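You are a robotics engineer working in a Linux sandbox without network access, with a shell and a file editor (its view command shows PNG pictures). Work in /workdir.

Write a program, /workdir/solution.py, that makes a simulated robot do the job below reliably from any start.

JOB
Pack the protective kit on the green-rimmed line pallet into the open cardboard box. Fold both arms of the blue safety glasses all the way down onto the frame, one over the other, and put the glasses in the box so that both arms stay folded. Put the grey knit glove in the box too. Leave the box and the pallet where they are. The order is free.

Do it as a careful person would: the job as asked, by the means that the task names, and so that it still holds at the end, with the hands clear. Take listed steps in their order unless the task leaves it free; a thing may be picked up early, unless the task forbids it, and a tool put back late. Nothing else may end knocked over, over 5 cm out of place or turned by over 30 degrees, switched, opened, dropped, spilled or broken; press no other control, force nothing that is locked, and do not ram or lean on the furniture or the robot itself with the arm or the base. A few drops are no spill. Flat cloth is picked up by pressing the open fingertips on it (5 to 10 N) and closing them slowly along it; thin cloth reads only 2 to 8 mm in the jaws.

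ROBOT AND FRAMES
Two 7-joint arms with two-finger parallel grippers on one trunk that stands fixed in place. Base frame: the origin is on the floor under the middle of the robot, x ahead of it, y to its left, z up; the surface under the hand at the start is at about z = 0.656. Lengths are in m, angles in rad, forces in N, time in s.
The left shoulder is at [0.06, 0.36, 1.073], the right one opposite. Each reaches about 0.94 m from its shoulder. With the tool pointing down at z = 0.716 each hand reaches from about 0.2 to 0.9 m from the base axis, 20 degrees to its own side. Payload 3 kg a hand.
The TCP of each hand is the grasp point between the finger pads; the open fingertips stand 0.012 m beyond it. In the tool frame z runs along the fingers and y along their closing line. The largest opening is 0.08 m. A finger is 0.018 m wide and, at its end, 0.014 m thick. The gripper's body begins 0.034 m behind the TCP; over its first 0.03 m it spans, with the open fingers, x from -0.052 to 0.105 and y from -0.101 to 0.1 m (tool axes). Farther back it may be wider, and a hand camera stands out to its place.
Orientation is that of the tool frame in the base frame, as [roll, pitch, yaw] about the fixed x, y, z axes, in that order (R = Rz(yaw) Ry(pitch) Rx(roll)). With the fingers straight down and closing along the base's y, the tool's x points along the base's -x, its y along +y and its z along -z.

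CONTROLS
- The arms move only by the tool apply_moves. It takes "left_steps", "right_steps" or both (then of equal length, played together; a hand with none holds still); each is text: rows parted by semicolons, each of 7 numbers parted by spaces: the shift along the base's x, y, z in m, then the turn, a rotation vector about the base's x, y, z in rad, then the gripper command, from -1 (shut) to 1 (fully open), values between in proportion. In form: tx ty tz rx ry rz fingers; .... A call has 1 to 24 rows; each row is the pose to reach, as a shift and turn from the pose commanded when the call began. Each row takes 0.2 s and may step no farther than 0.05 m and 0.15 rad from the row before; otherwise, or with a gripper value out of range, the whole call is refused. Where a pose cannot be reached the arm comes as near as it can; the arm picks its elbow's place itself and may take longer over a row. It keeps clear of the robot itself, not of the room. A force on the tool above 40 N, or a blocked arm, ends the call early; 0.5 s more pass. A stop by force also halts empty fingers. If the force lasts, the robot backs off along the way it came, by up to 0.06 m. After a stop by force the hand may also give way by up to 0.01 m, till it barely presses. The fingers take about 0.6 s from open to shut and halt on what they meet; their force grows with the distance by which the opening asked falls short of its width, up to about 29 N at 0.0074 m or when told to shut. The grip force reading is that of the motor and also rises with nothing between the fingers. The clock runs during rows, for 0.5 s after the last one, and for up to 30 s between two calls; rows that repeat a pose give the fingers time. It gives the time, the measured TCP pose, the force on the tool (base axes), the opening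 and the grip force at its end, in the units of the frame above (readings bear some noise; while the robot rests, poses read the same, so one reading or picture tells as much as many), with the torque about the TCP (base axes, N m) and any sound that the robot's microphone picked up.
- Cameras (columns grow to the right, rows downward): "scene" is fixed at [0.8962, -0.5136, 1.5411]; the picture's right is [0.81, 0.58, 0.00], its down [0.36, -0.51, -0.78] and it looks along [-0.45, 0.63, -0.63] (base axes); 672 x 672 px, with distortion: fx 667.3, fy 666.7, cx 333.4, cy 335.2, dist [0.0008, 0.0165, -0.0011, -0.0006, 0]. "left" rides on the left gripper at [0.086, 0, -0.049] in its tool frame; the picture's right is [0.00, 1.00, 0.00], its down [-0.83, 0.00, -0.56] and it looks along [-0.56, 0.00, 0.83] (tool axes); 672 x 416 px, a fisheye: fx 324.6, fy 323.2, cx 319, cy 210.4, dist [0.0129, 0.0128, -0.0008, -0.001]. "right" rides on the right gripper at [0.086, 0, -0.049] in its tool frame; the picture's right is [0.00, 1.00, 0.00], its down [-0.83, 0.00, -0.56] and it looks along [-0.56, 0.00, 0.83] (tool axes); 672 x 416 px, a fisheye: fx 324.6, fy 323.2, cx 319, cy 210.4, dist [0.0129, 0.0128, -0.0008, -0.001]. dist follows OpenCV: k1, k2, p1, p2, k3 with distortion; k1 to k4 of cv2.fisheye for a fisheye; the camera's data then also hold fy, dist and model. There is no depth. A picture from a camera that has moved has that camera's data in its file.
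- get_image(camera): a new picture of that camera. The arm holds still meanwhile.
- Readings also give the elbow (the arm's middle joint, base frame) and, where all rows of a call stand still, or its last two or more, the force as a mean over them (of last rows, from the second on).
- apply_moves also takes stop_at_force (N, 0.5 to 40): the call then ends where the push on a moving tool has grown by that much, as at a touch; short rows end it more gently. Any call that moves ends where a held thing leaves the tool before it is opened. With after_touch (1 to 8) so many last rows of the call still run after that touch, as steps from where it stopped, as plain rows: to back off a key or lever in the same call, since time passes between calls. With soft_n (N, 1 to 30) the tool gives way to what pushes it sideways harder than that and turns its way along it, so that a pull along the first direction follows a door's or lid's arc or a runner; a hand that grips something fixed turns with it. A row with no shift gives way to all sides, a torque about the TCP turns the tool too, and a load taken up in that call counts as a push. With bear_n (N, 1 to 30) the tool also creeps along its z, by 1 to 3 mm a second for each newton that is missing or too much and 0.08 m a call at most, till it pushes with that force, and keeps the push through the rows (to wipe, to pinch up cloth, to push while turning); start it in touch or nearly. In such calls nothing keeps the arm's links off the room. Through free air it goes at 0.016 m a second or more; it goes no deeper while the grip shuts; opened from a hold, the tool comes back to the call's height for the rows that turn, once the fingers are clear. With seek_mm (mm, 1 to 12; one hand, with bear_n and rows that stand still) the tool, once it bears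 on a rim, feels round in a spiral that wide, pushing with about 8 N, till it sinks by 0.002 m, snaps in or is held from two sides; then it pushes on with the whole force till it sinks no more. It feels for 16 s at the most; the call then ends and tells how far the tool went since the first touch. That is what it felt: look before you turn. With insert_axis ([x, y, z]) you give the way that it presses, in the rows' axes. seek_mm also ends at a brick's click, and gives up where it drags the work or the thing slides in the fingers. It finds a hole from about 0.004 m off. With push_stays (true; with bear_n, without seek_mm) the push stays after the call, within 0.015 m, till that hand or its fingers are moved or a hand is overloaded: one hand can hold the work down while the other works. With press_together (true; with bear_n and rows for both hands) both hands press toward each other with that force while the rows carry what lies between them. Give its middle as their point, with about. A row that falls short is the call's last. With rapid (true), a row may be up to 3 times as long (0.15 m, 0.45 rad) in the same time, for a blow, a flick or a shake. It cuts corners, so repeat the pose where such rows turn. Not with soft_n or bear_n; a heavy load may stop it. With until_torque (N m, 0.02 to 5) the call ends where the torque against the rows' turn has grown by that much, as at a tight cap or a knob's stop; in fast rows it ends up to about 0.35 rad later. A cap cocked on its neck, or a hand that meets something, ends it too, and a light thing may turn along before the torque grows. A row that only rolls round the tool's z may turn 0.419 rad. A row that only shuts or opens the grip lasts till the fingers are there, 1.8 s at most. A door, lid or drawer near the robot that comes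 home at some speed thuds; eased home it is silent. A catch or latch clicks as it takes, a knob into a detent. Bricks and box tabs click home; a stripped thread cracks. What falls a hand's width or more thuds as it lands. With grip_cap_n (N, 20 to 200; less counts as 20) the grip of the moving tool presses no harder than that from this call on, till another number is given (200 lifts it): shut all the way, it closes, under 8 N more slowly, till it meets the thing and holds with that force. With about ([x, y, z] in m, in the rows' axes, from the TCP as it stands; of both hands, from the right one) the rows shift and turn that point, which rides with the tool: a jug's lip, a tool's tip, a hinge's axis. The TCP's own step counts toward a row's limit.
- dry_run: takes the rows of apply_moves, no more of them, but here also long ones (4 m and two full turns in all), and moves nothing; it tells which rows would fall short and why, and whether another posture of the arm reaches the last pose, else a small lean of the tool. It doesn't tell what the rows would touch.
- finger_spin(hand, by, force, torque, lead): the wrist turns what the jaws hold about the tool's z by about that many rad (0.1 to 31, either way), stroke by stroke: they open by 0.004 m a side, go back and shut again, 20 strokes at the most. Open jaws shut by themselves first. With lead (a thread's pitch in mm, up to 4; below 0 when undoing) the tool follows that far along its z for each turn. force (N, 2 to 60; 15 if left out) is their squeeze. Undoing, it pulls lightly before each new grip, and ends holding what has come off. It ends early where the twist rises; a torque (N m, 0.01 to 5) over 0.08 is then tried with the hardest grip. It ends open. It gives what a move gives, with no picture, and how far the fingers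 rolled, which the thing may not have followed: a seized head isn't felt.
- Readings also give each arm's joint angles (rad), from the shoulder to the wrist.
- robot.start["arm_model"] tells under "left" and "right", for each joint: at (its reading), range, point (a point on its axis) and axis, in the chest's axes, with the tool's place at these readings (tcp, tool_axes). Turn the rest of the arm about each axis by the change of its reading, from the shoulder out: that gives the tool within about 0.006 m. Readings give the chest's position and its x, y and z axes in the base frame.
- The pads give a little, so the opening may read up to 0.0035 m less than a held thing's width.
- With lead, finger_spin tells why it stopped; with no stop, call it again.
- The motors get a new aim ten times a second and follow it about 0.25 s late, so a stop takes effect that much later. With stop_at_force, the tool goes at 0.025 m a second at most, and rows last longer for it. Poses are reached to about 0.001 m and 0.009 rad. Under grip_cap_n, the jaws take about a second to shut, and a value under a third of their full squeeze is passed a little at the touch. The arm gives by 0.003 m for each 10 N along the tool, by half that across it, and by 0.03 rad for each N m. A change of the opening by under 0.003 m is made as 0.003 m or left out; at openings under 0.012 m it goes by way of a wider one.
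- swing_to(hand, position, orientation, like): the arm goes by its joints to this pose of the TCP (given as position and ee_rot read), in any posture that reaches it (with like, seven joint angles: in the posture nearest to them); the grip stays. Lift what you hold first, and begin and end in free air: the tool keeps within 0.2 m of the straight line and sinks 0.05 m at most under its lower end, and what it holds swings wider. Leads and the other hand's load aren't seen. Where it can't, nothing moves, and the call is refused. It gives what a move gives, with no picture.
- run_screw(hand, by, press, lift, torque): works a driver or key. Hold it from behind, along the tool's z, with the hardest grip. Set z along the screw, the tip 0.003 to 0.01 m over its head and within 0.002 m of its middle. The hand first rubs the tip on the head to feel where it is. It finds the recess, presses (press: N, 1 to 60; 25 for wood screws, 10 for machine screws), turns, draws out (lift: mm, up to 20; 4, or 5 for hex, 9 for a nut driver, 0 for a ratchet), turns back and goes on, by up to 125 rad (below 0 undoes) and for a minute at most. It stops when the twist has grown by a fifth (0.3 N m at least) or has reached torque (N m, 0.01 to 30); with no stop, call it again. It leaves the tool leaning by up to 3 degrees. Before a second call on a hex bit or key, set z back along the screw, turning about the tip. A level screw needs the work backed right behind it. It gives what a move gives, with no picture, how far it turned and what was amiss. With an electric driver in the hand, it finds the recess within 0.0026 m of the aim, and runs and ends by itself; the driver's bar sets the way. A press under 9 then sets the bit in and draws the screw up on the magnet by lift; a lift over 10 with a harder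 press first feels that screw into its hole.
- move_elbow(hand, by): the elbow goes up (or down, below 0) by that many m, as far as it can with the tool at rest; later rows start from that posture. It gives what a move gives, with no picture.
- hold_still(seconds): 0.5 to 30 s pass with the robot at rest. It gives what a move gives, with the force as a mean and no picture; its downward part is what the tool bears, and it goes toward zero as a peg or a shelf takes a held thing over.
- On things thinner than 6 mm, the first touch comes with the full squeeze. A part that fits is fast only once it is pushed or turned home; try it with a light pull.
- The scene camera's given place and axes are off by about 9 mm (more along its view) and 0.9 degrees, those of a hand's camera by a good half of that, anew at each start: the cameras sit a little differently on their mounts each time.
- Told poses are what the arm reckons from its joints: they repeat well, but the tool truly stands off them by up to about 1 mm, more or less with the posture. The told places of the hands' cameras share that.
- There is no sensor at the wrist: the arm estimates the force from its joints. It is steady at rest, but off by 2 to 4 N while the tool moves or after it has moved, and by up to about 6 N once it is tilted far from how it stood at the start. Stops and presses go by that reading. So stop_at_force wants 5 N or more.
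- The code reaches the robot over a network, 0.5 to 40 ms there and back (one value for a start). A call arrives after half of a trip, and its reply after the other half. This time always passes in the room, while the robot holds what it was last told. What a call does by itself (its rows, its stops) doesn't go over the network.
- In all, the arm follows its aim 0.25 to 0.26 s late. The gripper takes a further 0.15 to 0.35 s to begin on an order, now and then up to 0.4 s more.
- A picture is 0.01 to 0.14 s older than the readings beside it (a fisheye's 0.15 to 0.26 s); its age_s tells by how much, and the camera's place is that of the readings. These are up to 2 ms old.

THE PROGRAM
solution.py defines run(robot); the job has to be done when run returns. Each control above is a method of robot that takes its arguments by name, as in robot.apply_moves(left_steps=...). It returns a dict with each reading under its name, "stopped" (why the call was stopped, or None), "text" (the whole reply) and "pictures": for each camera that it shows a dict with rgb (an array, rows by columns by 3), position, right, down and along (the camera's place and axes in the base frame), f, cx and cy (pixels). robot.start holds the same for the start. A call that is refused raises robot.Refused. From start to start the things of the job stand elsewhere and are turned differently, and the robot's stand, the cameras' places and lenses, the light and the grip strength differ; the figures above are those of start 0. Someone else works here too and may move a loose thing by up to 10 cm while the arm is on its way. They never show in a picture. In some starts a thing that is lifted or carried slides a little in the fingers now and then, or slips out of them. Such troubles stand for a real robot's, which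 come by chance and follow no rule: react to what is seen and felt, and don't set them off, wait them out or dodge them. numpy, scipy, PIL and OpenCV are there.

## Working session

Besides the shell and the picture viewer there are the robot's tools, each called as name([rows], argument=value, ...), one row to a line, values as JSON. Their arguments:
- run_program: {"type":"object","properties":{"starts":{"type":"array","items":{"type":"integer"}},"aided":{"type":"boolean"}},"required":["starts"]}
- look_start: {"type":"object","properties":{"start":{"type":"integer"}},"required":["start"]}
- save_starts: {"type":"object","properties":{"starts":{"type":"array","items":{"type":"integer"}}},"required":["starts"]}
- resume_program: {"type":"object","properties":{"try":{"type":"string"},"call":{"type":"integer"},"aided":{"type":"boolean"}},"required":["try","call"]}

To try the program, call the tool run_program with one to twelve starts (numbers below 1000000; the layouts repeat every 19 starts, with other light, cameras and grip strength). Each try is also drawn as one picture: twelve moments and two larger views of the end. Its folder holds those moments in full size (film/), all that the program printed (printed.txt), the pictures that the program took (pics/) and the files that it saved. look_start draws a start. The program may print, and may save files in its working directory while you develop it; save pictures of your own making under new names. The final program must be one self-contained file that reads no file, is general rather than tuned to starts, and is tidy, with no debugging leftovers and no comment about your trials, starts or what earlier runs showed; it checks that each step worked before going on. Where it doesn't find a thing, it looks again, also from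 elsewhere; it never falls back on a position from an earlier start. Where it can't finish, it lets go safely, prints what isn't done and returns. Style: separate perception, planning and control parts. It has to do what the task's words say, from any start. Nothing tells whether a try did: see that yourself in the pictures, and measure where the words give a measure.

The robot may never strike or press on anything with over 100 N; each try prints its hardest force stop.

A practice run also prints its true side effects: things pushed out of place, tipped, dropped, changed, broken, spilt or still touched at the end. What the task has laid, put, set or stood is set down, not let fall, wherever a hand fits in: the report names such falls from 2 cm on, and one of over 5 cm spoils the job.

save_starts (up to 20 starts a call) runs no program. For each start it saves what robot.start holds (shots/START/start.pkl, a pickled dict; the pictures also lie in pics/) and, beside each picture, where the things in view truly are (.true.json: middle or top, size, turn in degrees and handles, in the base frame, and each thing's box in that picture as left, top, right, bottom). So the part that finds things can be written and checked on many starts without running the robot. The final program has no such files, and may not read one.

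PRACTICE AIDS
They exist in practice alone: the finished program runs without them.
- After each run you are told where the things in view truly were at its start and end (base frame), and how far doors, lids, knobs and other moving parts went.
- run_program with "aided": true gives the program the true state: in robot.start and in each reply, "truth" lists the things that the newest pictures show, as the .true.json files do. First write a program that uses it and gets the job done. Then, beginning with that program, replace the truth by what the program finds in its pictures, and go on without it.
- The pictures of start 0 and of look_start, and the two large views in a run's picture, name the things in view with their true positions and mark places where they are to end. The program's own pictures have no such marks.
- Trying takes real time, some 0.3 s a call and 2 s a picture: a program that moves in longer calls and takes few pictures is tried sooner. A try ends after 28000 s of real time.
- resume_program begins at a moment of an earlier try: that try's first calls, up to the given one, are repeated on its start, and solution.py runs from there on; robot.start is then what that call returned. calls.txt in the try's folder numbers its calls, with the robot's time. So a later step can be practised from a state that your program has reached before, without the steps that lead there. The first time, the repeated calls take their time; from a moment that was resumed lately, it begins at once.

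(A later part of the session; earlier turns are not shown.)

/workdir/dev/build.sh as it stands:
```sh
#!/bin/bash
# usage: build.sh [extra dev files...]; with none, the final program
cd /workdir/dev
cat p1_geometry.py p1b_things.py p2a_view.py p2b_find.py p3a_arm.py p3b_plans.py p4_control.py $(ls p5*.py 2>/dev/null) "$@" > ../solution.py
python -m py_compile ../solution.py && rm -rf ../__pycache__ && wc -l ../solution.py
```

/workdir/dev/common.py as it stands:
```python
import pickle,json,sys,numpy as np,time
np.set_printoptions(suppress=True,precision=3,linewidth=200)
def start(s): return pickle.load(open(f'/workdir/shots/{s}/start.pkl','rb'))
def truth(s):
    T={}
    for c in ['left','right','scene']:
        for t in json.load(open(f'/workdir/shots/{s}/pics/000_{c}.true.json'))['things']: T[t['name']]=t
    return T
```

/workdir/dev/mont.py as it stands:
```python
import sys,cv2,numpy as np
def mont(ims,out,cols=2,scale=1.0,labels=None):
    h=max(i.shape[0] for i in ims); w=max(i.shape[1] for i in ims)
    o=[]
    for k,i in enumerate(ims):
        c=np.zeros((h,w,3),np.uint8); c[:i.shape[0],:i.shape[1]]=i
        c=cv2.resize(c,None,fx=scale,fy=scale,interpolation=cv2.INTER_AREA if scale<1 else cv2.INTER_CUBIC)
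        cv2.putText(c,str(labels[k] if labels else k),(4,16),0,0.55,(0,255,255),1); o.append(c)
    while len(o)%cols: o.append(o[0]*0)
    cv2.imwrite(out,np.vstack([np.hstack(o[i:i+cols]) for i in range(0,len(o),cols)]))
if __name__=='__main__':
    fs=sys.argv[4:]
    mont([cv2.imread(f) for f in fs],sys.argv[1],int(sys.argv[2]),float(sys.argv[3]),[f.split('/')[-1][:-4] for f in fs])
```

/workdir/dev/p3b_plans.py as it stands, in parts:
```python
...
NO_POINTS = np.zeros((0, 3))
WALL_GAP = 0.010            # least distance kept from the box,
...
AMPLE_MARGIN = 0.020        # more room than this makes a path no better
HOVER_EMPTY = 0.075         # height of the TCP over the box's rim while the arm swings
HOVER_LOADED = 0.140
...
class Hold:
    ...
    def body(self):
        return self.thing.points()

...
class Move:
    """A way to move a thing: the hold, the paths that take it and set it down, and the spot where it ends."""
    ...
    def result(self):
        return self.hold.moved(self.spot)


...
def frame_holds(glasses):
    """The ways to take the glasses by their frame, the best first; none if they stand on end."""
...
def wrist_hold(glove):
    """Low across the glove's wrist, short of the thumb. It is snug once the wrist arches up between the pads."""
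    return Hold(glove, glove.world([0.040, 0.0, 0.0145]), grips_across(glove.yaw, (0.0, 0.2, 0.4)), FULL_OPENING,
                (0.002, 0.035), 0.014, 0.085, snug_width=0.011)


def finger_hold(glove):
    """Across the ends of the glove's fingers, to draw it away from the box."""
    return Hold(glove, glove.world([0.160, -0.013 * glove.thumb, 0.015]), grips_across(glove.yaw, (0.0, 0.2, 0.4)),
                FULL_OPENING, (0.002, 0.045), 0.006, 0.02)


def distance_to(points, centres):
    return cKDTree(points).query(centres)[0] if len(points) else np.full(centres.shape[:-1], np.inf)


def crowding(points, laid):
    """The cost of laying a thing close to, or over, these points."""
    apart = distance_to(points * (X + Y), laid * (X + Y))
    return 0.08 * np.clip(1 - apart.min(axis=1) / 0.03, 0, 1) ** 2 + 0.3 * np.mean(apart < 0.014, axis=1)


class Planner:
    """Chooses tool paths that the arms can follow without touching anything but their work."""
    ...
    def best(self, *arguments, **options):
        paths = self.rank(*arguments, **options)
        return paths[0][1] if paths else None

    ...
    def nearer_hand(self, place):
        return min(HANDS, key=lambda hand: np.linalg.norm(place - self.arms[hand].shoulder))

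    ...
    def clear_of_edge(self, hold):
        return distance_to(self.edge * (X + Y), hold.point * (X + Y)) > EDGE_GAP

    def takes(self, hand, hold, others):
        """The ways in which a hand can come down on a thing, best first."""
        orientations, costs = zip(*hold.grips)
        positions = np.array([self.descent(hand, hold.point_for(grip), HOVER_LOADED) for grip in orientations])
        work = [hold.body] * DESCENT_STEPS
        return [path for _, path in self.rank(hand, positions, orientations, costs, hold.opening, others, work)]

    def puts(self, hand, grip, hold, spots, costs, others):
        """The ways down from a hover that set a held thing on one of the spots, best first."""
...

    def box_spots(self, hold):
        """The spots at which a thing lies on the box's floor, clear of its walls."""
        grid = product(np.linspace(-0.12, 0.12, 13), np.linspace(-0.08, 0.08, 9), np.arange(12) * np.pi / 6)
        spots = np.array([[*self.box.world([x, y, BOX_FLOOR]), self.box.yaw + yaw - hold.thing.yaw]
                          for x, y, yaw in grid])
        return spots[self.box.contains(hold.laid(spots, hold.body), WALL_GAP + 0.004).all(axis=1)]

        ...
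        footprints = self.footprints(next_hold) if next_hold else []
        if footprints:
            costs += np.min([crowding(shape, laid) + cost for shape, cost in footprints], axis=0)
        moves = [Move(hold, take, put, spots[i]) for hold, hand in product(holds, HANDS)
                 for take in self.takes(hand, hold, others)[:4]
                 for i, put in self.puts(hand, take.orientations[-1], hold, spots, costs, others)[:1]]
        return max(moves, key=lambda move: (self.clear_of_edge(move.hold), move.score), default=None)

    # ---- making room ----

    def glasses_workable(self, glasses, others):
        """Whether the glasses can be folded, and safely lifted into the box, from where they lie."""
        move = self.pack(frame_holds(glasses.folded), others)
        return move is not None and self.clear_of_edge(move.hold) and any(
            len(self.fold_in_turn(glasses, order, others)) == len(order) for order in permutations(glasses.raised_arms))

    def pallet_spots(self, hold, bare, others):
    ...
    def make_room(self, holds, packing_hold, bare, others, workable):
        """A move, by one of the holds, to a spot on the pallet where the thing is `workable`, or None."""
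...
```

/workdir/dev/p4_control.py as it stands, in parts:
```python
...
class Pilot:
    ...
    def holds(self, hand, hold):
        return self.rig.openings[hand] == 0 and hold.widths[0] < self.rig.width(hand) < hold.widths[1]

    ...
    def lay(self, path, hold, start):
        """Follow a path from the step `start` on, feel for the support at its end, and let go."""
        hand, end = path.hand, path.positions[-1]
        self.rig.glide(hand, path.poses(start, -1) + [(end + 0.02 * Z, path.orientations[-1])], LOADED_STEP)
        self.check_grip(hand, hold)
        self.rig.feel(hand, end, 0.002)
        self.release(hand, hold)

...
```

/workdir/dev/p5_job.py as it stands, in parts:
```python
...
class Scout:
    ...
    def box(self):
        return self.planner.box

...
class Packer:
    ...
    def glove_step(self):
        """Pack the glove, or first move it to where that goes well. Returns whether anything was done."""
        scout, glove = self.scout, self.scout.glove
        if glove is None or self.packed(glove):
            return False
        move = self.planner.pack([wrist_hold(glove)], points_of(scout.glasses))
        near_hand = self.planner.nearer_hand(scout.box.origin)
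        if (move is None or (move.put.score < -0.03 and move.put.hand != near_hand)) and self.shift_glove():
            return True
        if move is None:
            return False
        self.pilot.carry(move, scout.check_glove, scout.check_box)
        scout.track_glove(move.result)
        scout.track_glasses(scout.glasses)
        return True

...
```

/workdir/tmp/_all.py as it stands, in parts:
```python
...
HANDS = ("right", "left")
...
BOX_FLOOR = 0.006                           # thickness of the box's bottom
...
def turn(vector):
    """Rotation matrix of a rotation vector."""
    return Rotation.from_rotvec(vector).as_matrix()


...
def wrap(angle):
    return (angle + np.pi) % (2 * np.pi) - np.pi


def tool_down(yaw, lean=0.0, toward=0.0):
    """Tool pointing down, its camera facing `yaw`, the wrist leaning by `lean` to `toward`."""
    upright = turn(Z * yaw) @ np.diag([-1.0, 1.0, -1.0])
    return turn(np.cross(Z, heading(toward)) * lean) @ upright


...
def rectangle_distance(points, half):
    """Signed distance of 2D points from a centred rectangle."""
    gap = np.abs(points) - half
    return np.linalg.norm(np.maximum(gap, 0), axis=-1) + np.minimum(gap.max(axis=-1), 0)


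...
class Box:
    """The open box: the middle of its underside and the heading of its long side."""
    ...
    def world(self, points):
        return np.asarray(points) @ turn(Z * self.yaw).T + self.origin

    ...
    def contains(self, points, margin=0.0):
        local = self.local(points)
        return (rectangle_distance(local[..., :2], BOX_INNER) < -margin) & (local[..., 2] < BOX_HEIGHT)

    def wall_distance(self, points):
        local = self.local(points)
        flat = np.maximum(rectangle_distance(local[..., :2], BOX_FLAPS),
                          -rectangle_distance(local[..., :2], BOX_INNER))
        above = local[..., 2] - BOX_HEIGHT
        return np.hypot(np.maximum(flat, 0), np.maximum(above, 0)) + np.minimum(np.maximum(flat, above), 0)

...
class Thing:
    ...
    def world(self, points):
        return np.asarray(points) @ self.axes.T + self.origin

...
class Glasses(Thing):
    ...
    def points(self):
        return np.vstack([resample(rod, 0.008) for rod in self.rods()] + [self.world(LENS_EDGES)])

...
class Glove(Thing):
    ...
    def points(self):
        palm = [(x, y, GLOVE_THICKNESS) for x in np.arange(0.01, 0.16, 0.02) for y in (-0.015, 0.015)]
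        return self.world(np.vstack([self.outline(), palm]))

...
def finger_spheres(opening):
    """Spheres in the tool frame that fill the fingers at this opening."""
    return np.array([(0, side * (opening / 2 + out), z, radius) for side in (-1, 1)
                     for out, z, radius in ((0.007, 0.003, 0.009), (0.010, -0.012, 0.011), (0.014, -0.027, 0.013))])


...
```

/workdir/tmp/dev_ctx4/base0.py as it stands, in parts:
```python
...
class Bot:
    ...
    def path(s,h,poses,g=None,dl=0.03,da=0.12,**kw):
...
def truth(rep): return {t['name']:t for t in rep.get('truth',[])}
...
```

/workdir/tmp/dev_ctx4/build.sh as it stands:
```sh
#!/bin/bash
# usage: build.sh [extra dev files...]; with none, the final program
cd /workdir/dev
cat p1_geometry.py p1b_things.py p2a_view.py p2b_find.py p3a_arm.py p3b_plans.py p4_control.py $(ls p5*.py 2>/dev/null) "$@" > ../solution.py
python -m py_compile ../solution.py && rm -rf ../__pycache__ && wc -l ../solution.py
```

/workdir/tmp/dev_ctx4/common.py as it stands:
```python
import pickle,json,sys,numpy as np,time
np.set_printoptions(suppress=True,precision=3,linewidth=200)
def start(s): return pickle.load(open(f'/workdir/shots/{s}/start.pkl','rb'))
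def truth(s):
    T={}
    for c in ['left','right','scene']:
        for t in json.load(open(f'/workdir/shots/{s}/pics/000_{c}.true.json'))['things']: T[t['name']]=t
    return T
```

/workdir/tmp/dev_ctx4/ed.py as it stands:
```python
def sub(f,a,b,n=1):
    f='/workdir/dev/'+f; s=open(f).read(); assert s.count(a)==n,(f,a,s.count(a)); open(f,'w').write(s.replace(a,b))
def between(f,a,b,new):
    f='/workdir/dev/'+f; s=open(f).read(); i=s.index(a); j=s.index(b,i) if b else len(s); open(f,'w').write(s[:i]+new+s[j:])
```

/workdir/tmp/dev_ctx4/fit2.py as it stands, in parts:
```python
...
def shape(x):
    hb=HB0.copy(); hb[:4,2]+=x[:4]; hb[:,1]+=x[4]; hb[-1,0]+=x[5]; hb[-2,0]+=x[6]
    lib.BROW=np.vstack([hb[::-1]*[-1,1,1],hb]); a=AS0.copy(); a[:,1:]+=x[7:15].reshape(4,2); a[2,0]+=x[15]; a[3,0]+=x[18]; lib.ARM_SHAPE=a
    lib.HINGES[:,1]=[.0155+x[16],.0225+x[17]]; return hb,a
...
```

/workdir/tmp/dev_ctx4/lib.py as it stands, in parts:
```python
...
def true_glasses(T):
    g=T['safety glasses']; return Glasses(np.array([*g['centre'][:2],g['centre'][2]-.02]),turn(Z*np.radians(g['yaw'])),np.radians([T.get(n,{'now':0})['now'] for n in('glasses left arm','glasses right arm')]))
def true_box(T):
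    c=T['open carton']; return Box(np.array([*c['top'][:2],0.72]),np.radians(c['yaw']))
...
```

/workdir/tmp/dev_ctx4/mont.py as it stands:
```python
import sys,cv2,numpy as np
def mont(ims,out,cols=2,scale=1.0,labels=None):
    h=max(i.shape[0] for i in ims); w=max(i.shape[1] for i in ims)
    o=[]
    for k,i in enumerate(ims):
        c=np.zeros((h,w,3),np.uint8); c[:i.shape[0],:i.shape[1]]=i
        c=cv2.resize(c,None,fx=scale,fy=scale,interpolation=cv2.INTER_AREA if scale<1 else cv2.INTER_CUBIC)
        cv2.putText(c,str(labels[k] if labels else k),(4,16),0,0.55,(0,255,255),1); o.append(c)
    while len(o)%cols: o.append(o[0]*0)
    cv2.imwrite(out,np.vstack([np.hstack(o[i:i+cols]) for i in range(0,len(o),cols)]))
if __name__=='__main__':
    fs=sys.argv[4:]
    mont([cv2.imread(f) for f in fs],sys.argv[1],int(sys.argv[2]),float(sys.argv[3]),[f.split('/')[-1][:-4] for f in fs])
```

View /workdir/runs/036_start136/film.png

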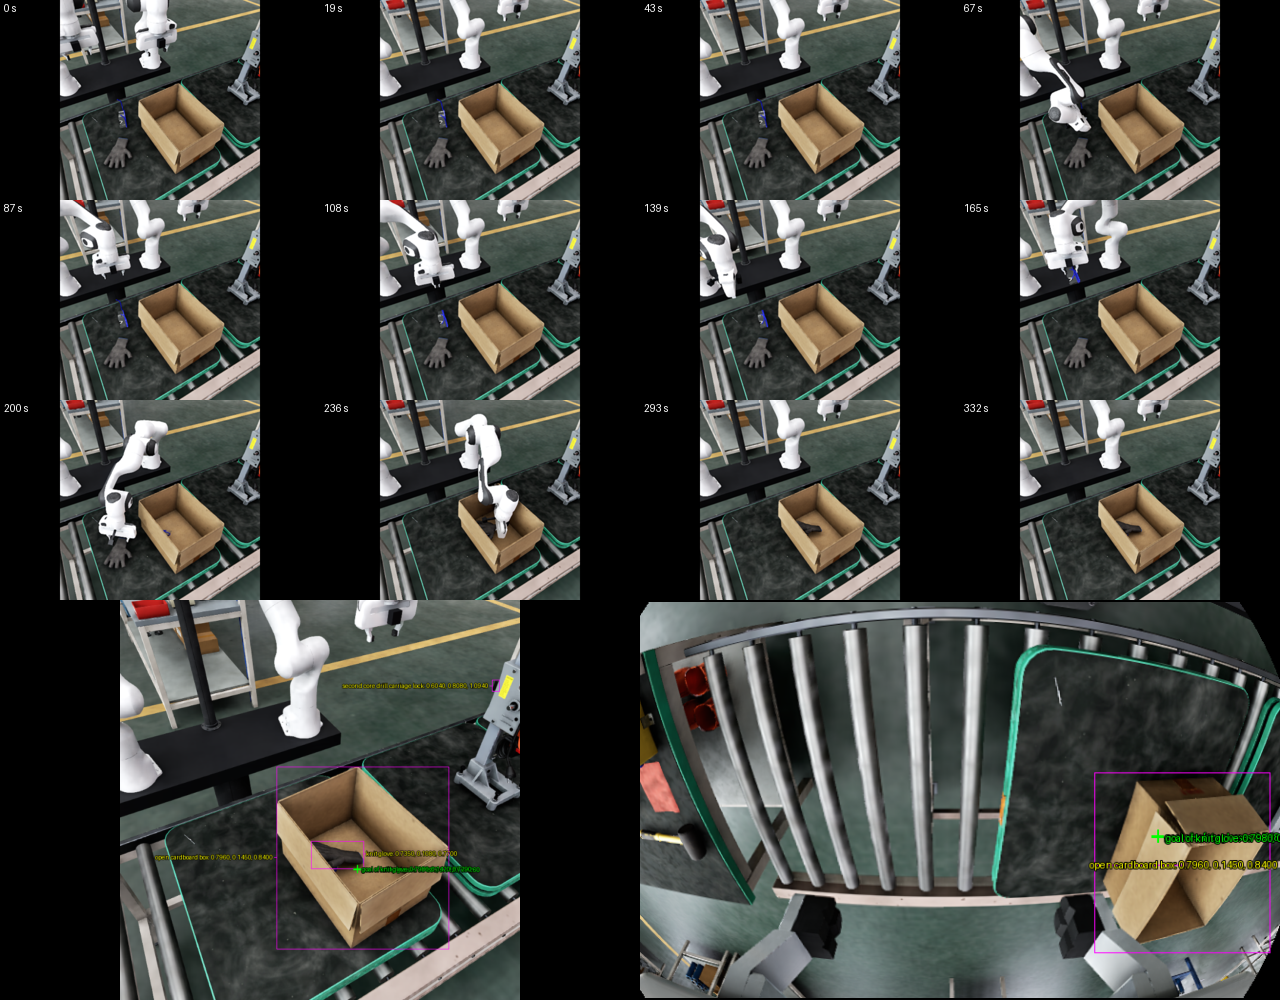

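```bash
cd /workdir && python dev/mont.py /tmp/m.png 2 0.9 runs/036_start136/pics/{159_left,183_left,187_left,194_left}.png; cd dev && python t_plan.py 3 6 15 18 && python - <<'E'
import cv2
im=cv2.imread('/workdir/tmp/lay.png'); m=cv2.imread('/tmp/m.png')
import numpy as np
im=im[:,:m.shape[1]]
cv2.imwrite('/tmp/m.png',np.vstack([m,im]))
E
```

```text
 3 fold r 17r  3 / r  6r 18 | glasses l 10l-58L e137 | glove FAIL SHIFT wr 20r 95 then l 20l-62 t 4.1 1.0 2.0
 6 fold r 17r 20 / l 17l 16 | glasses l -6l  5R e110 | glove FAIL SHIFT wr  8r 80 then l 19l  8 t 5.2 2.0 1.5
15 fold r 17r 20 / l 16l 18 | glasses l  3l -9L e83 | glove r  5r-12 t 5.2 2.2 0.1
18 fold r 17r 20 / l 17l 20 | glasses l 10l -6L e160 | glove FAIL SHIFT wr  2r 89 then l 12l  3 t 5.5 1.7 2.1
```

View /tmp/m.png

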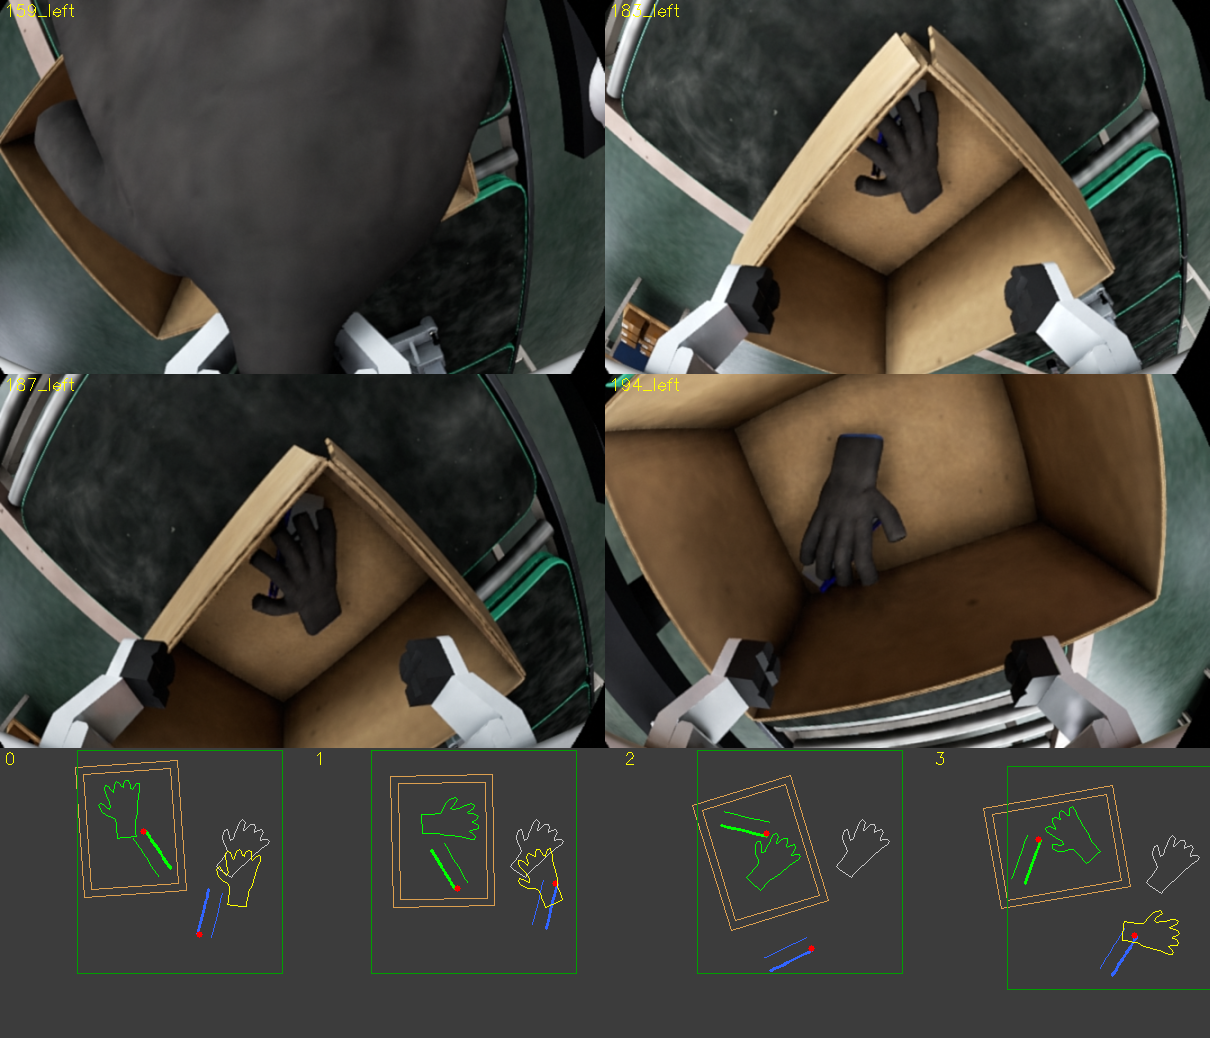

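```bash
cd /workdir/dev && cat > t_far.py <<'E'
from lib import *
s=int(sys.argv[1]); d=start(s); T=truth(s); P=Planner(d); P.box=B=true_box(T); G=true_glasses(T).folded
gl=Glove(np.array([.5,-.1,.72]),turn(Z*np.radians(-38.5)))
for name,hold in (('glove',wrist_hold(gl)),('gl L',frame_holds(G)[0]),('gl R',frame_holds(G)[1])):
    spots=P.box_spots(hold); yaw=hold.thing.yaw
    for flip in (0,np.pi):
        for lean in (-.6,-.4,-.2,0,.2,.4,.6):
            grip=tool_down(yaw+flip,lean,yaw); t=time.time()
            r=P.puts('left',grip,hold,spots,np.zeros(len(spots)),NO_POINTS)
            if r:
                S=np.array([spots[i] for i,_ in r]); print(name,'flip%.0f lean%+.1f n%3d best%3.0f x %.2f..%.2f y %.2f..%.2f'%(flip,lean,len(r),r[0][1].score*1e3,S[:,0].min(),S[:,0].max(),S[:,1].min(),S[:,1].max()),'yaws',sorted(set(np.degrees(wrap(S[:,3]+yaw)).round().astype(int))),'t%.2f'%(time.time()-t))
E
python t_far.py 3 | sed 's/np.int64//g; s/[()]//g'
```

```text
glove flip0 lean-0.2 n  1 best 16 x 0.74..0.74 y 0.12..0.12 yaws [-146] t0.03
glove flip0 lean+0.0 n  4 best  3 x 0.78..0.86 y 0.12..0.17 yaws [-146, -56, -26, 4] t0.04
glove flip0 lean+0.2 n  8 best 12 x 0.80..0.82 y 0.14..0.16 yaws [-26, 4, 34, 64] t0.04
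glove flip0 lean+0.4 n 13 best 17 x 0.76..0.82 y 0.14..0.16 yaws [34, 64, 94] t0.05
glove flip0 lean+0.6 n  8 best  6 x 0.74..0.80 y 0.12..0.16 yaws [34, 64] t0.05
glove flip3 lean-0.2 n  3 best 16 x 0.74..0.78 y 0.12..0.12 yaws [-146, -116] t0.05
glove flip3 lean+0.0 n  7 best  5 x 0.78..0.86 y 0.12..0.17 yaws [-146, -116, -86, -26, 4] t0.06
glove flip3 lean+0.2 n 12 best 12 x 0.80..0.82 y 0.14..0.16 yaws [-26, 4, 34, 64, 94] t0.07
glove flip3 lean+0.4 n 28 best 17 x 0.74..0.84 y 0.12..0.16 yaws [34, 64, 94, 124] t0.07
gl L flip0 lean-0.2 n  8 best  8 x 0.72..0.78 y 0.08..0.16 yaws [-176, -146, -116] t0.06
gl L flip0 lean+0.2 n 13 best 10 x 0.80..0.82 y 0.14..0.18 yaws [4, 34, 64, 94] t0.08
gl L flip0 lean+0.4 n 15 best 20 x 0.76..0.82 y 0.14..0.18 yaws [34, 64, 94] t0.07
gl L flip0 lean+0.6 n  7 best  5 x 0.74..0.80 y 0.12..0.16 yaws [34, 64] t0.08
gl L flip3 lean-0.2 n 10 best  8 x 0.72..0.82 y 0.08..0.16 yaws [-176, -146, -116, -86] t0.08
gl L flip3 lean+0.2 n 13 best 10 x 0.80..0.82 y 0.14..0.18 yaws [4, 34, 64, 94] t0.10
gl L flip3 lean+0.4 n 26 best  6 x 0.76..0.84 y 0.12..0.18 yaws [4, 34, 64, 94, 124] t0.09
gl R flip0 lean-0.4 n 26 best  6 x 0.76..0.84 y 0.12..0.18 yaws [-176, -146, -116, -86, -56] t0.10
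gl R flip0 lean-0.2 n 13 best 13 x 0.80..0.82 y 0.14..0.18 yaws [-176, -146, -116, -86] t0.11
gl R flip0 lean+0.2 n 10 best 11 x 0.72..0.82 y 0.08..0.16 yaws [4, 34, 64, 94] t0.08
gl R flip3 lean-0.6 n  7 best  5 x 0.74..0.80 y 0.12..0.16 yaws [-146, -116] t0.08
gl R flip3 lean-0.4 n 15 best 20 x 0.76..0.82 y 0.14..0.18 yaws [-146, -116, -86] t0.08
gl R flip3 lean-0.2 n 13 best 13 x 0.80..0.82 y 0.14..0.18 yaws [-176, -146, -116, -86] t0.08
gl R flip3 lean+0.2 n  8 best  8 x 0.72..0.78 y 0.08..0.16 yaws [4, 34, 64] t0.06
```

```bash
cd /workdir/dev && cat > t_far2.py <<'E'
from lib import *
s=int(sys.argv[1]); d=start(s); T=truth(s); P=Planner(d); P.box=B=true_box(T); G=true_glasses(T).folded
gl=Glove(np.array([.5,-.1,.72]),turn(Z*np.radians(-38.5)))
def spots_of(hold,nx,ny,na):
    grid = product(np.linspace(-0.12, 0.12, nx), np.linspace(-0.08, 0.08, ny), np.arange(na) * 2*np.pi / na)
    spots = np.array([[*B.world([x, y, BOX_FLOOR]), B.yaw + yaw - hold.thing.yaw] for x, y, yaw in grid])
    return spots[B.contains(hold.laid(spots, hold.body), WALL_GAP + 0.004).all(axis=1)]
for grid in ((13,9,12),(13,9,24),(25,17,24)):
  for leans in ((-.2,0,.2),(-.4,-.2,0,.2,.4)):
    t=time.time(); opts={}
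    for name,hold in (('glove',wrist_hold(gl)),('L',frame_holds(G)[0]),('R',frame_holds(G)[1])):
        spots=spots_of(hold,*grid); yaw=hold.thing.yaw; o=opts.setdefault(name=='glove',[])
        for flip,lean in product((0,np.pi),leans):
            grip=tool_down(yaw+flip,lean,yaw)
            shape=np.vstack([hold.body, finger_spheres(hold.opening + 0.02)[:, :3] @ grip.T + hold.point]) if name=='glove' else hold.body[::2]
            laid=hold.laid(spots,shape)
            o+=[(laid[i],p.score,'%s f%.0f l%.1f %s y%.0f'%(name,flip,lean,spots[i][:2].round(2),np.degrees(wrap(spots[i][3]+yaw)))) for i,p in P.puts('left',grip,hold,spots,np.zeros(len(spots)),NO_POINTS)]
    A=np.array([o[0] for o in opts[False]]); sc=np.array([o[1] for o in opts[False]]); best=[]
    for shape,s2,n in opts[True]:
        c=crowding(shape,A); i=np.argmax(sc-c); best.append((sc[i]-c[i]+s2,c[i],sc[i],s2,n,opts[False][i][2],distance_to(shape*(X+Y),A[i]*(X+Y)).min()))
    b=max(best); print(grid,leans[-1],len(A),len(best),'tot %.0f crowd %.0f s %.0f %.0f'%tuple(1e3*np.array(b[:4])),b[4],'|',b[5],'apart %.0f'%(1e3*b[6]),'t%.0f'%(time.time()-t))
E
python t_far2.py 3
```

```text
(13, 9, 12) 0.2 88 35 tot -46 crowd 49 s 2 1 glove f3 l0.0 [0.86 0.17] y4 | L f3 l-0.2 [0.72 0.08] y-146 apart 8 t1
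(13, 9, 12) 0.4 170 76 tot -33 crowd 49 s 1 16 glove f0 l-0.2 [0.74 0.12] y-146 | R f0 l-0.4 [0.84 0.18] y-56 apart 10 t2
(13, 9, 24) 0.2 166 76 tot -13 crowd 15 s 2 1 glove f3 l0.0 [0.86 0.19] y19 | L f3 l-0.2 [0.72 0.08] y-146 apart 17 t2
(13, 9, 24) 0.4 336 159 tot -11 crowd 13 s 0 2 glove f0 l0.0 [0.86 0.15] y-41 | L f0 l-0.4 [0.7 0.1] y-131 apart 18 t4
(25, 17, 24) 0.2 594 312 tot -1 crowd 7 s 3 2 glove f0 l0.0 [0.86 0.15] y-41 | R f0 l0.2 [0.72 0.09] y34 apart 21 t10
(25, 17, 24) 0.4 1298 635 tot 4 crowd 8 s 10 1 glove f3 l0.0 [0.86 0.15] y-26 | R f0 l0.4 [0.71 0.09] y49 apart 21 t21
```

```bash
cd /workdir/dev && python - <<'E'
from ed import *
between('p3b_plans.py','    def box_spots(self','    # ---- making room ----','''    def box_spots(self, hold, fineness):
        """The spots at which a thing lies on the box's floor, clear of its walls."""
        grid = product(np.linspace(-0.12, 0.12, 12 * fineness + 1), np.linspace(-0.08, 0.08, 8 * fineness + 1),
                       np.linspace(0, 2 * np.pi, 12 * fineness, endpoint=False))
        spots = np.array([[*self.box.world([x, y, BOX_FLOOR]), self.box.yaw + yaw - hold.thing.yaw]
                          for x, y, yaw in grid])
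        return spots[self.box.contains(hold.laid(spots, hold.body), WALL_GAP + 0.004).all(axis=1)]

    def footprints(self, hold, fineness):
        """Parts of the box's floor that a thing and the fingers that lay it could take, with their costs."""
        spots, options = self.box_spots(hold, fineness), []
        ways = [(hand, take.orientations[-1], 0.0) for hand in HANDS for take in self.takes(hand, hold, NO_POINTS)[:2]]
        ways += [(self.nearer_hand(self.box.origin), grip, 0.012) for grip, cost in hold.grips if cost == 0]
        for hand, grip, extra in ways:
            shape = np.vstack([hold.body, finger_spheres(hold.opening + 0.02)[:, :3] @ grip.T + hold.point])
            laid = hold.laid(spots, shape)
            paths = self.puts(hand, grip, hold, spots, np.full(len(spots), extra), NO_POINTS)
            options += [(laid[i], -path.score) for i, path in paths[::len(paths) // 80 + 1]]
        return options

    def pack_on_grid(self, holds, others, next_hold, fineness):
        spots = self.box_spots(holds[0], fineness)
        laid = holds[0].laid(spots, holds[0].body[::2])
        costs = crowding(others, laid)
        footprints = self.footprints(next_hold, fineness) if next_hold else []
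        if footprints:
            costs += np.min([crowding(shape, laid) + cost for shape, cost in footprints], axis=0)
        moves = [Move(hold, take, put, spots[i]) for hold, hand in product(holds, HANDS)
                 for take in self.takes(hand, hold, others)[:4 * fineness]
                 for i, put in self.puts(hand, take.orientations[-1], hold, spots, costs, others)[:1]]
        return max(moves, key=lambda move: (self.clear_of_edge(move.hold), move.score), default=None)

    def pack(self, holds, others, next_hold=None):
        """The best move that lays a thing in the box by one of its holds, or None.

        With `next_hold`, room is left in the box for that thing. Where room is short, more spots are tried.
        """
        if self.box.wall_distance(holds[0].body).min() < 0:        # it would catch on a flap
            return None
        move = self.pack_on_grid(holds, others, next_hold, 1)
        if move is not None and move.put.score < CROWDED_SCORE:
            return self.pack_on_grid(holds, others, next_hold, 2)
        return move

''')
sub('p3b_plans.py','''HOVER_EMPTY = 0.075 ''','''CROWDED_SCORE = -0.020      # a way into the box that scores less lays two things all but in touch
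HOVER_EMPTY = 0.075 ''')
sub('p5_job.py','move.put.score < -0.03 and','move.put.score < CROWDED_SCORE and')
E
time python t_plan.py 3 13 15; cat > t_far3.py <<'E'
from lib import *
s=3; d=start(s); T=truth(s); rng=np.random.default_rng(int(sys.argv[1]))
for k in range(4):
    P=Planner(d); B=true_box(T); P.box=Box(B.origin+np.r_[rng.normal(0,.003,2),0],B.yaw+rng.normal(0,.01)); G=true_glasses(T).folded
    gl=Glove(np.r_[np.array(T['knit glove']['centre'][:2])+[-.0755,.0555],.72],turn(Z*np.radians(-38.5))); t=time.time()
    m=P.pack(frame_holds(G),gl.points(),wrist_hold(gl)); t1=time.time()-t
    F=m.result; F.origin[:2]+=rng.normal(0,.003,2); P.box=Box(B.origin+np.r_[rng.normal(0,.003,2),0],B.yaw+rng.normal(0,.01))
    class Bare:
        def room_at(s,p): mid=np.array(T['knit glove']['centre'][:2])+[-.043,.193]; return np.minimum(-rectangle_distance(p[...,:2]-mid,np.array([.348,.32])),np.linalg.norm(p[...,:2]-mid-[-.27,-.25],axis=-1)-.03)
    oth=F.points(); t=time.time()
    sh=P.make_room([wrist_hold(gl),finger_hold(gl)],wrist_hold(gl),Bare(),oth,lambda g:P.pack([wrist_hold(g)],oth) is not None)
    r=P.pack([wrist_hold(sh.result)],oth)
    print('glasses %.0f %.0f t%.0f | glove %.0f %.0f apart %.0f t%.0f'%(m.take.score*1e3,m.put.score*1e3,t1,r.take.score*1e3,r.put.score*1e3,1e3*distance_to(oth*(X+Y),r.result.points()*(X+Y)).min(),time.time()-t))
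E
python t_far3.py 0
```

```text
 3 fold r 17r  3 / r  6r 18 | glasses l 10l-18L e137 | glove FAIL SHIFT wr 20r 95 then l 20l-48 t 3.9 10.9 9.1
13 fold r 17r  9 / r  4r 20 | glasses l-12l -1R e130 | glove r 12r-11 t 4.0 2.1 0.2
15 fold r 17r 20 / l 16l 18 | glasses l  3l -9L e83 | glove r  5r-12 t 5.1 2.2 0.1
glasses 10 -19 t11 | glove 20 -16 apart 15 t11
glasses 10 -16 t12 | glove 20 -13 apart 17 t11
glasses 10 -16 t12 | glove 20 -44 apart 3 t10
glasses 10 -22 t9 | glove 20 -32 apart 11 t10
real	0m38.119s
user	0m37.673s
sys	0m0.273s
```

```bash
cd /workdir/dev && sed -i 's/\[:4 \* fineness\]/[:5 * fineness]/' p3b_plans.py && (python t_far3.py 0 > /tmp/a0 & python t_far3.py 1 > /tmp/a1; wait; cat /tmp/a0 /tmp/a1) && (python t_plan.py 0 1 2 3 4 5 6 7 8 9 > /tmp/a0 & sleep 3; python t_plan.py 10 11 12 13 14 15 16 17 18 > /tmp/a1; wait; cat /tmp/a0 /tmp/a1 | sed 's/fold.*| glasses/glasses/')
```

```text
glasses 10 -19 t10 | glove 20 -16 apart 15 t10
glasses 10 -16 t11 | glove 20 -13 apart 17 t10
glasses 10 -16 t11 | glove 20 -44 apart 3 t10
glasses 10 -22 t9 | glove 20 -32 apart 11 t10
glasses 10 -19 t11 | glove 20 -39 apart 8 t10
glasses 10 -20 t9 | glove 20 -47 apart 3 t10
glasses 10 -19 t10 | glove 20 -20 apart 12 t10
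glasses 10 -11 t14 | glove 20 2 apart 30 t2
 0 glasses r-11r 16R e137 | glove l -0l  9 t 3.9 1.5 0.3
 1 glasses l -6l  8R e93 | glove FAIL SHIFT wr 12r 87 then l 20l 10 t 4.3 1.4 1.8
 2 glasses r-17r 22R e92 | glove r 20r 11 t 3.5 2.9 0.5
 3 glasses l 10l-18L e137 | glove FAIL SHIFT wr 20r 95 then l 20l-48 t 3.8 10.2 8.8
 4 glasses r 13r 24L e89 | glove r 12r 10 t 4.2 3.3 0.5
 5 glasses l-12l 13R e153 | glove FAIL SHIFT fr 20r 85 then l 20l  8 t 4.1 1.8 1.8
 6 glasses l -6l  5R e110 | glove FAIL SHIFT wr  8r 80 then l 19l  8 t 4.7 1.8 1.5
 7 glasses l 10l 22L e79 | glove r 12r 10 t 5.1 2.2 0.4
 8 glasses r 10r 16L e97 | glove r 20r  4 t 4.9 3.2 0.4
 9 glasses l 10l 14L e79 | glove r  9r  4 t 5.0 3.3 0.1
10 glasses l -6l  7R e89 | glove r 10r  5 t 3.7 2.0 0.4
11 SHIFT r -2r 75 glasses l 10l 18L e95 | glove r 18r  5 t 6.5 4.6 0.5
12 glasses l -6l 25R e196 | glove l 20l  8 t 3.3 2.7 0.6
13 glasses l-12l -1R e130 | glove r 12r-11 t 3.7 1.7 0.2
14 glasses r 10r 21L e86 | glove r 20r  4 t 4.9 3.5 0.3
15 glasses l  3l -9L e83 | glove r  5r-12 t 4.6 2.1 0.1
16 glasses l 10l 20L e107 | glove l 20l 12 t 5.4 3.5 0.6
17 SHIFT r -0r 83 glasses l 10l 18L e82 | glove l 20l  5 t 6.3 3.8 0.4
18 glasses l 10l -6L e160 | glove FAIL SHIFT wr  2r 89 then l 12l  3 t 5.1 1.7 2.1
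```

```bash
cd /workdir/dev && cat > t_far4.py <<'E'
from lib import *
s=3; d=start(s); T=truth(s); W=float(sys.argv[1]); ALL=int(sys.argv[2]); rng=np.random.default_rng(0)
def footprints(self, hold, fineness):
    spots, options = self.box_spots(hold, fineness), []
    ways = [(hand, take.orientations[-1], 0.0) for hand in HANDS for take in self.takes(hand, hold, NO_POINTS)[:2]]
    ways += [(self.nearer_hand(self.box.origin), grip, 0.012+cost) for grip, cost in hold.grips if cost == 0 or (ALL and fineness>1)]
    for hand, grip, extra in ways:
        shape = np.vstack([hold.body, finger_spheres(hold.opening + 0.02)[:, :3] @ grip.T + hold.point])
        laid = hold.laid(spots, shape)
        paths = self.puts(hand, grip, hold, spots, np.full(len(spots), extra), NO_POINTS)
        options += [(laid[i], -path.score+W*max(0,.006-path.score-extra)) for i, path in paths[::len(paths) // 80 + 1]]
    return options
Planner.footprints=footprints
out=[]
for k in range(8):
    P=Planner(d); B=true_box(T); P.box=Box(B.origin+np.r_[rng.normal(0,.003,2),0],B.yaw+rng.normal(0,.01)); G=true_glasses(T).folded
    gl=Glove(np.r_[np.array(T['knit glove']['centre'][:2])+[-.0755,.0555],.72],turn(Z*np.radians(-38.5))); t=time.time()
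    m=P.pack(frame_holds(G),gl.points(),wrist_hold(gl)); t1=time.time()-t
    F=m.result; F.origin[:2]+=rng.normal(0,.003,2); P.box=Box(B.origin+np.r_[rng.normal(0,.003,2),0],B.yaw+rng.normal(0,.01))
    oth=F.points(); g2=Glove(np.array([.5,-.12,.72]),turn(Z*np.radians(-8.5)))
    r=P.pack([wrist_hold(g2)],oth)
    out.append('%.0f/%.0f/%.0f'%(m.put.score*1e3,r.put.score*1e3,1e3*distance_to(oth*(X+Y),r.result.points()*(X+Y)).min()))
print(W,ALL,' '.join(out),'t%.0f'%t1)
E
(python t_far4.py 0 0 & python t_far4.py 5 0; wait); (python t_far4.py 5 1 & python t_far4.py 0 1; wait)
```

```text
0.0 0 -19/-16/15 -16/-13/17 -16/-44/3 -22/-32/11 -16/-48/5 -11/3/27 -24/-56/5 -20/-18/12 t15
5.0 0 -38/-16/15 -32/-13/17 -31/-44/3 -41/-32/11 -32/-48/5 -18/-29/11 -46/-56/5 -36/-0/26 t15
5.0 1 -38/-16/15 -19/1/31 -31/-44/3 -41/-32/11 -19/1/26 -18/-29/11 -46/-56/5 -20/2/26 t45
0.0 1 -19/-16/15 -16/-13/17 -16/-44/3 -22/-32/11 -16/-48/5 -11/3/27 -24/-56/5 -20/-18/12 t44
```

```bash
cd /workdir && dev/build.sh x_log.py x_trace.py
```

```text
1975 ../solution.py
```

run_program(starts=[136,22,41,60], aided=true)

```text
start 136: the program ran to its end; ended at 283 s after 146 calls; force stops 0; side effects: none; picture: runs/037_start136/film.png
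truly, at the start (base frame, m): glasses left arm middle [0.467, -0.077, 0.82], turned to 0.0 degrees (shut 0.0, open 88.0); glasses right arm middle [0.608, -0.105, 0.82], turned to 0.0 degrees (shut 0.0, open 88.0); safety glasses middle [0.534, -0.105, 0.74], turned -14.0 degrees; open carton top [0.798, 0.142, 0.726], turned -176.0 degrees; knit glove middle [0.738, -0.203, 0.733]; open cardboard box middle [0.796, 0.145, 0.84], turned -176.0 degrees
truly, at the end (base frame, m): glasses left arm middle [0.742, 0.086, 0.769], turned to 88.0 degrees (shut 0.0, open 88.0); glasses right arm middle [0.728, 0.063, 0.771], turned to 88.0 degrees (shut 0.0, open 88.0); safety glasses middle [0.723, 0.085, 0.747], turned -139.0 degrees; open carton top [0.798, 0.142, 0.726], turned -176.0 degrees; knit glove middle [0.823, 0.106, 0.76]; open cardboard box middle [0.796, 0.145, 0.84], turned -176.0 degrees; second core drill carriage lock middle [0.604, 0.808, 1.094], turned to 0.0 degrees (shut 0.0, open 180.0)
truly, parts that move: glasses left arm turns from 0 (shut) to 88 (open) degrees: 0 at the start, 0 to 88 on the way, 88 at the end; glasses right arm turns from 0 (shut) to 88 (open) degrees: 0 at the start, 0 to 88 on the way, 88 at the end; second core drill carriage lock turns from 0 (shut) to 180 (open) degrees: 0 at the start, 0 to 0 on the way, 0 at the end; first pallet turntable turns from 0 (shut) to 360 (open) degrees: 0 at the start, 0 to 0 on the way, -0 at the end; conveyor roller turns from 0 (shut) to 360 (open) degrees: 0 at the start, 0 to 0 on the way, 0 at the end; conveyor roller turns from 0 (shut) to 360 (open) degrees: 0 at the start, 0 to 0 on the way, -0 at the end; conveyor roller turns from 0 (shut) to 360 (open) degrees: 0 at the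 start, 0 to 0 on the way, -0 at the end; conveyor roller turns from 0 (shut) to 360 (open) degrees: 0 at the start, 0 to 0 on the way, 0 at the end
The glasses are folded and packed, and so is the glove.

start 22: the program ran to its end; ended at 307 s after 162 calls; force stops 0; side effects: none; picture: runs/037_start22/film.png
truly, at the start (base frame, m): glasses left arm middle [0.467, -0.077, 0.82], turned to 0.0 degrees (shut 0.0, open 88.0); glasses right arm middle [0.608, -0.105, 0.82], turned to 0.0 degrees (shut 0.0, open 88.0); safety glasses middle [0.534, -0.105, 0.74], turned -14.0 degrees; open carton top [0.798, 0.142, 0.726], turned -176.0 degrees; knit glove middle [0.738, -0.203, 0.733]; open cardboard box middle [0.796, 0.145, 0.84], turned -176.0 degrees
truly, at the end (base frame, m): glasses left arm middle [0.74, 0.077, 0.769], turned to 88.0 degrees (shut 0.0, open 88.0); glasses right arm middle [0.724, 0.056, 0.769], turned to 88.0 degrees (shut 0.0, open 88.0); safety glasses middle [0.723, 0.079, 0.746], turned -144.0 degrees; open carton top [0.798, 0.142, 0.726], turned -176.0 degrees; knit glove middle [0.865, 0.14, 0.739]; open cardboard box middle [0.796, 0.145, 0.84], turned -176.0 degrees
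truly, parts that move: glasses left arm turns from 0 (shut) to 88 (open) degrees: 0 at the start, 0 to 88 on the way, 88 at the end; glasses right arm turns from 0 (shut) to 88 (open) degrees: 0 at the start, 0 to 88 on the way, 88 at the end; first pallet turntable turns from 0 (shut) to 360 (open) degrees: 0 at the start, 0 to 0 on the way, -0 at the end; conveyor roller turns from 0 (shut) to 360 (open) degrees: 0 at the start, 0 to 0 on the way, 0 at the end; conveyor roller turns from 0 (shut) to 360 (open) degrees: 0 at the start, 0 to 0 on the way, 0 at the end; conveyor roller turns from 0 (shut) to 360 (open) degrees: 0 at the start, 0 to 0 on the way, 0 at the end; conveyor roller turns from 0 (shut) to 360 (open) degrees: 0 at the start, 0 to 0 on the way, 0 at the end; conveyor roller turns from 0 (shut) to 360 (open) degrees: 0 at the start, 0 to 0 on the way, 0 at the end
The glasses are folded and packed, and so is the glove.

start 41: the program ran to its end; ended at 329 s after 179 calls; force stops 0; side effects: none; picture: runs/037_start41/film.png
truly, at the start (base frame, m): glasses left arm middle [0.467, -0.077, 0.82], turned to 0.0 degrees (shut 0.0, open 88.0); glasses right arm middle [0.608, -0.105, 0.82], turned to 0.0 degrees (shut 0.0, open 88.0); safety glasses middle [0.534, -0.105, 0.74], turned -14.0 degrees; open carton top [0.798, 0.142, 0.726], turned -176.0 degrees; knit glove middle [0.738, -0.203, 0.733]; open cardboard box middle [0.796, 0.145, 0.84], turned -176.0 degrees
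truly, at the end (base frame, m): glasses left arm middle [0.737, 0.082, 0.769], turned to 88.0 degrees (shut 0.0, open 88.0); glasses right arm middle [0.721, 0.061, 0.769], turned to 88.0 degrees (shut 0.0, open 88.0); safety glasses middle [0.72, 0.084, 0.746], turned -144.0 degrees; open carton top [0.798, 0.142, 0.726], turned -176.0 degrees; knit glove middle [0.865, 0.141, 0.739]; open cardboard box middle [0.796, 0.145, 0.84], turned -176.0 degrees
truly, parts that move: glasses left arm turns from 0 (shut) to 88 (open) degrees: 0 at the start, 0 to 88 on the way, 88 at the end; glasses right arm turns from 0 (shut) to 88 (open) degrees: 0 at the start, 0 to 88 on the way, 88 at the end; first pallet turntable turns from 0 (shut) to 360 (open) degrees: 0 at the start, 0 to 0 on the way, -0 at the end; conveyor roller turns from 0 (shut) to 360 (open) degrees: 0 at the start, 0 to 0 on the way, 0 at the end; conveyor roller turns from 0 (shut) to 360 (open) degrees: 0 at the start, 0 to 0 on the way, 0 at the end; conveyor roller turns from 0 (shut) to 360 (open) degrees: 0 at the start, 0 to 0 on the way, 0 at the end; conveyor roller turns from 0 (shut) to 360 (open) degrees: 0 at the start, 0 to 0 on the way, 0 at the end; conveyor roller turns from 0 (shut) to 360 (open) degrees: 0 at the start, 0 to 0 on the way, 0 at the end
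The glasses are folded and packed, and so is the glove.

start 60: the program ran to its end; ended at 306 s after 146 calls; force stops 0; side effects: none; picture: runs/037_start60/film.png
truly, at the start (base frame, m): glasses left arm middle [0.467, -0.077, 0.82], turned to 0.0 degrees (shut 0.0, open 88.0); glasses right arm middle [0.608, -0.105, 0.82], turned to 0.0 degrees (shut 0.0, open 88.0); safety glasses middle [0.534, -0.105, 0.74], turned -14.0 degrees; open carton top [0.798, 0.142, 0.726], turned -176.0 degrees; knit glove middle [0.738, -0.203, 0.733]; open cardboard box middle [0.796, 0.145, 0.84], turned -176.0 degrees
truly, at the end (base frame, m): glasses left arm middle [0.738, 0.084, 0.769], turned to 88.0 degrees (shut 0.0, open 88.0); glasses right arm middle [0.723, 0.062, 0.769], turned to 88.0 degrees (shut 0.0, open 88.0); safety glasses middle [0.721, 0.086, 0.746], turned -143.0 degrees; open carton top [0.798, 0.142, 0.726], turned -176.0 degrees; knit glove middle [0.823, 0.104, 0.764]; open cardboard box middle [0.796, 0.145, 0.84], turned -176.0 degrees; second core drill carriage lock middle [0.604, 0.808, 1.094], turned to 0.0 degrees (shut 0.0, open 180.0)
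truly, parts that move: glasses left arm turns from 0 (shut) to 88 (open) degrees: 0 at the start, 0 to 88 on the way, 88 at the end; glasses right arm turns from 0 (shut) to 88 (open) degrees: 0 at the start, 0 to 88 on the way, 88 at the end; second core drill carriage lock turns from 0 (shut) to 180 (open) degrees: 0 at the start, 0 to 0 on the way, 0 at the end; first pallet turntable turns from 0 (shut) to 360 (open) degrees: 0 at the start, 0 to 0 on the way, 0 at the end; conveyor roller turns from 0 (shut) to 360 (open) degrees: 0 at the start, 0 to 0 on the way, -0 at the end; conveyor roller turns from 0 (shut) to 360 (open) degrees: 0 at the start, 0 to 0 on the way, -0 at the end; conveyor roller turns from 0 (shut) to 360 (open) degrees: 0 at the start, 0 to 0 on the way, -0 at the end; conveyor roller turns from 0 (shut) to 360 (open) degrees: 0 at the start, 0 to 0 on the way, 0 at the end
The glasses are folded and packed, and so is the glove.
```

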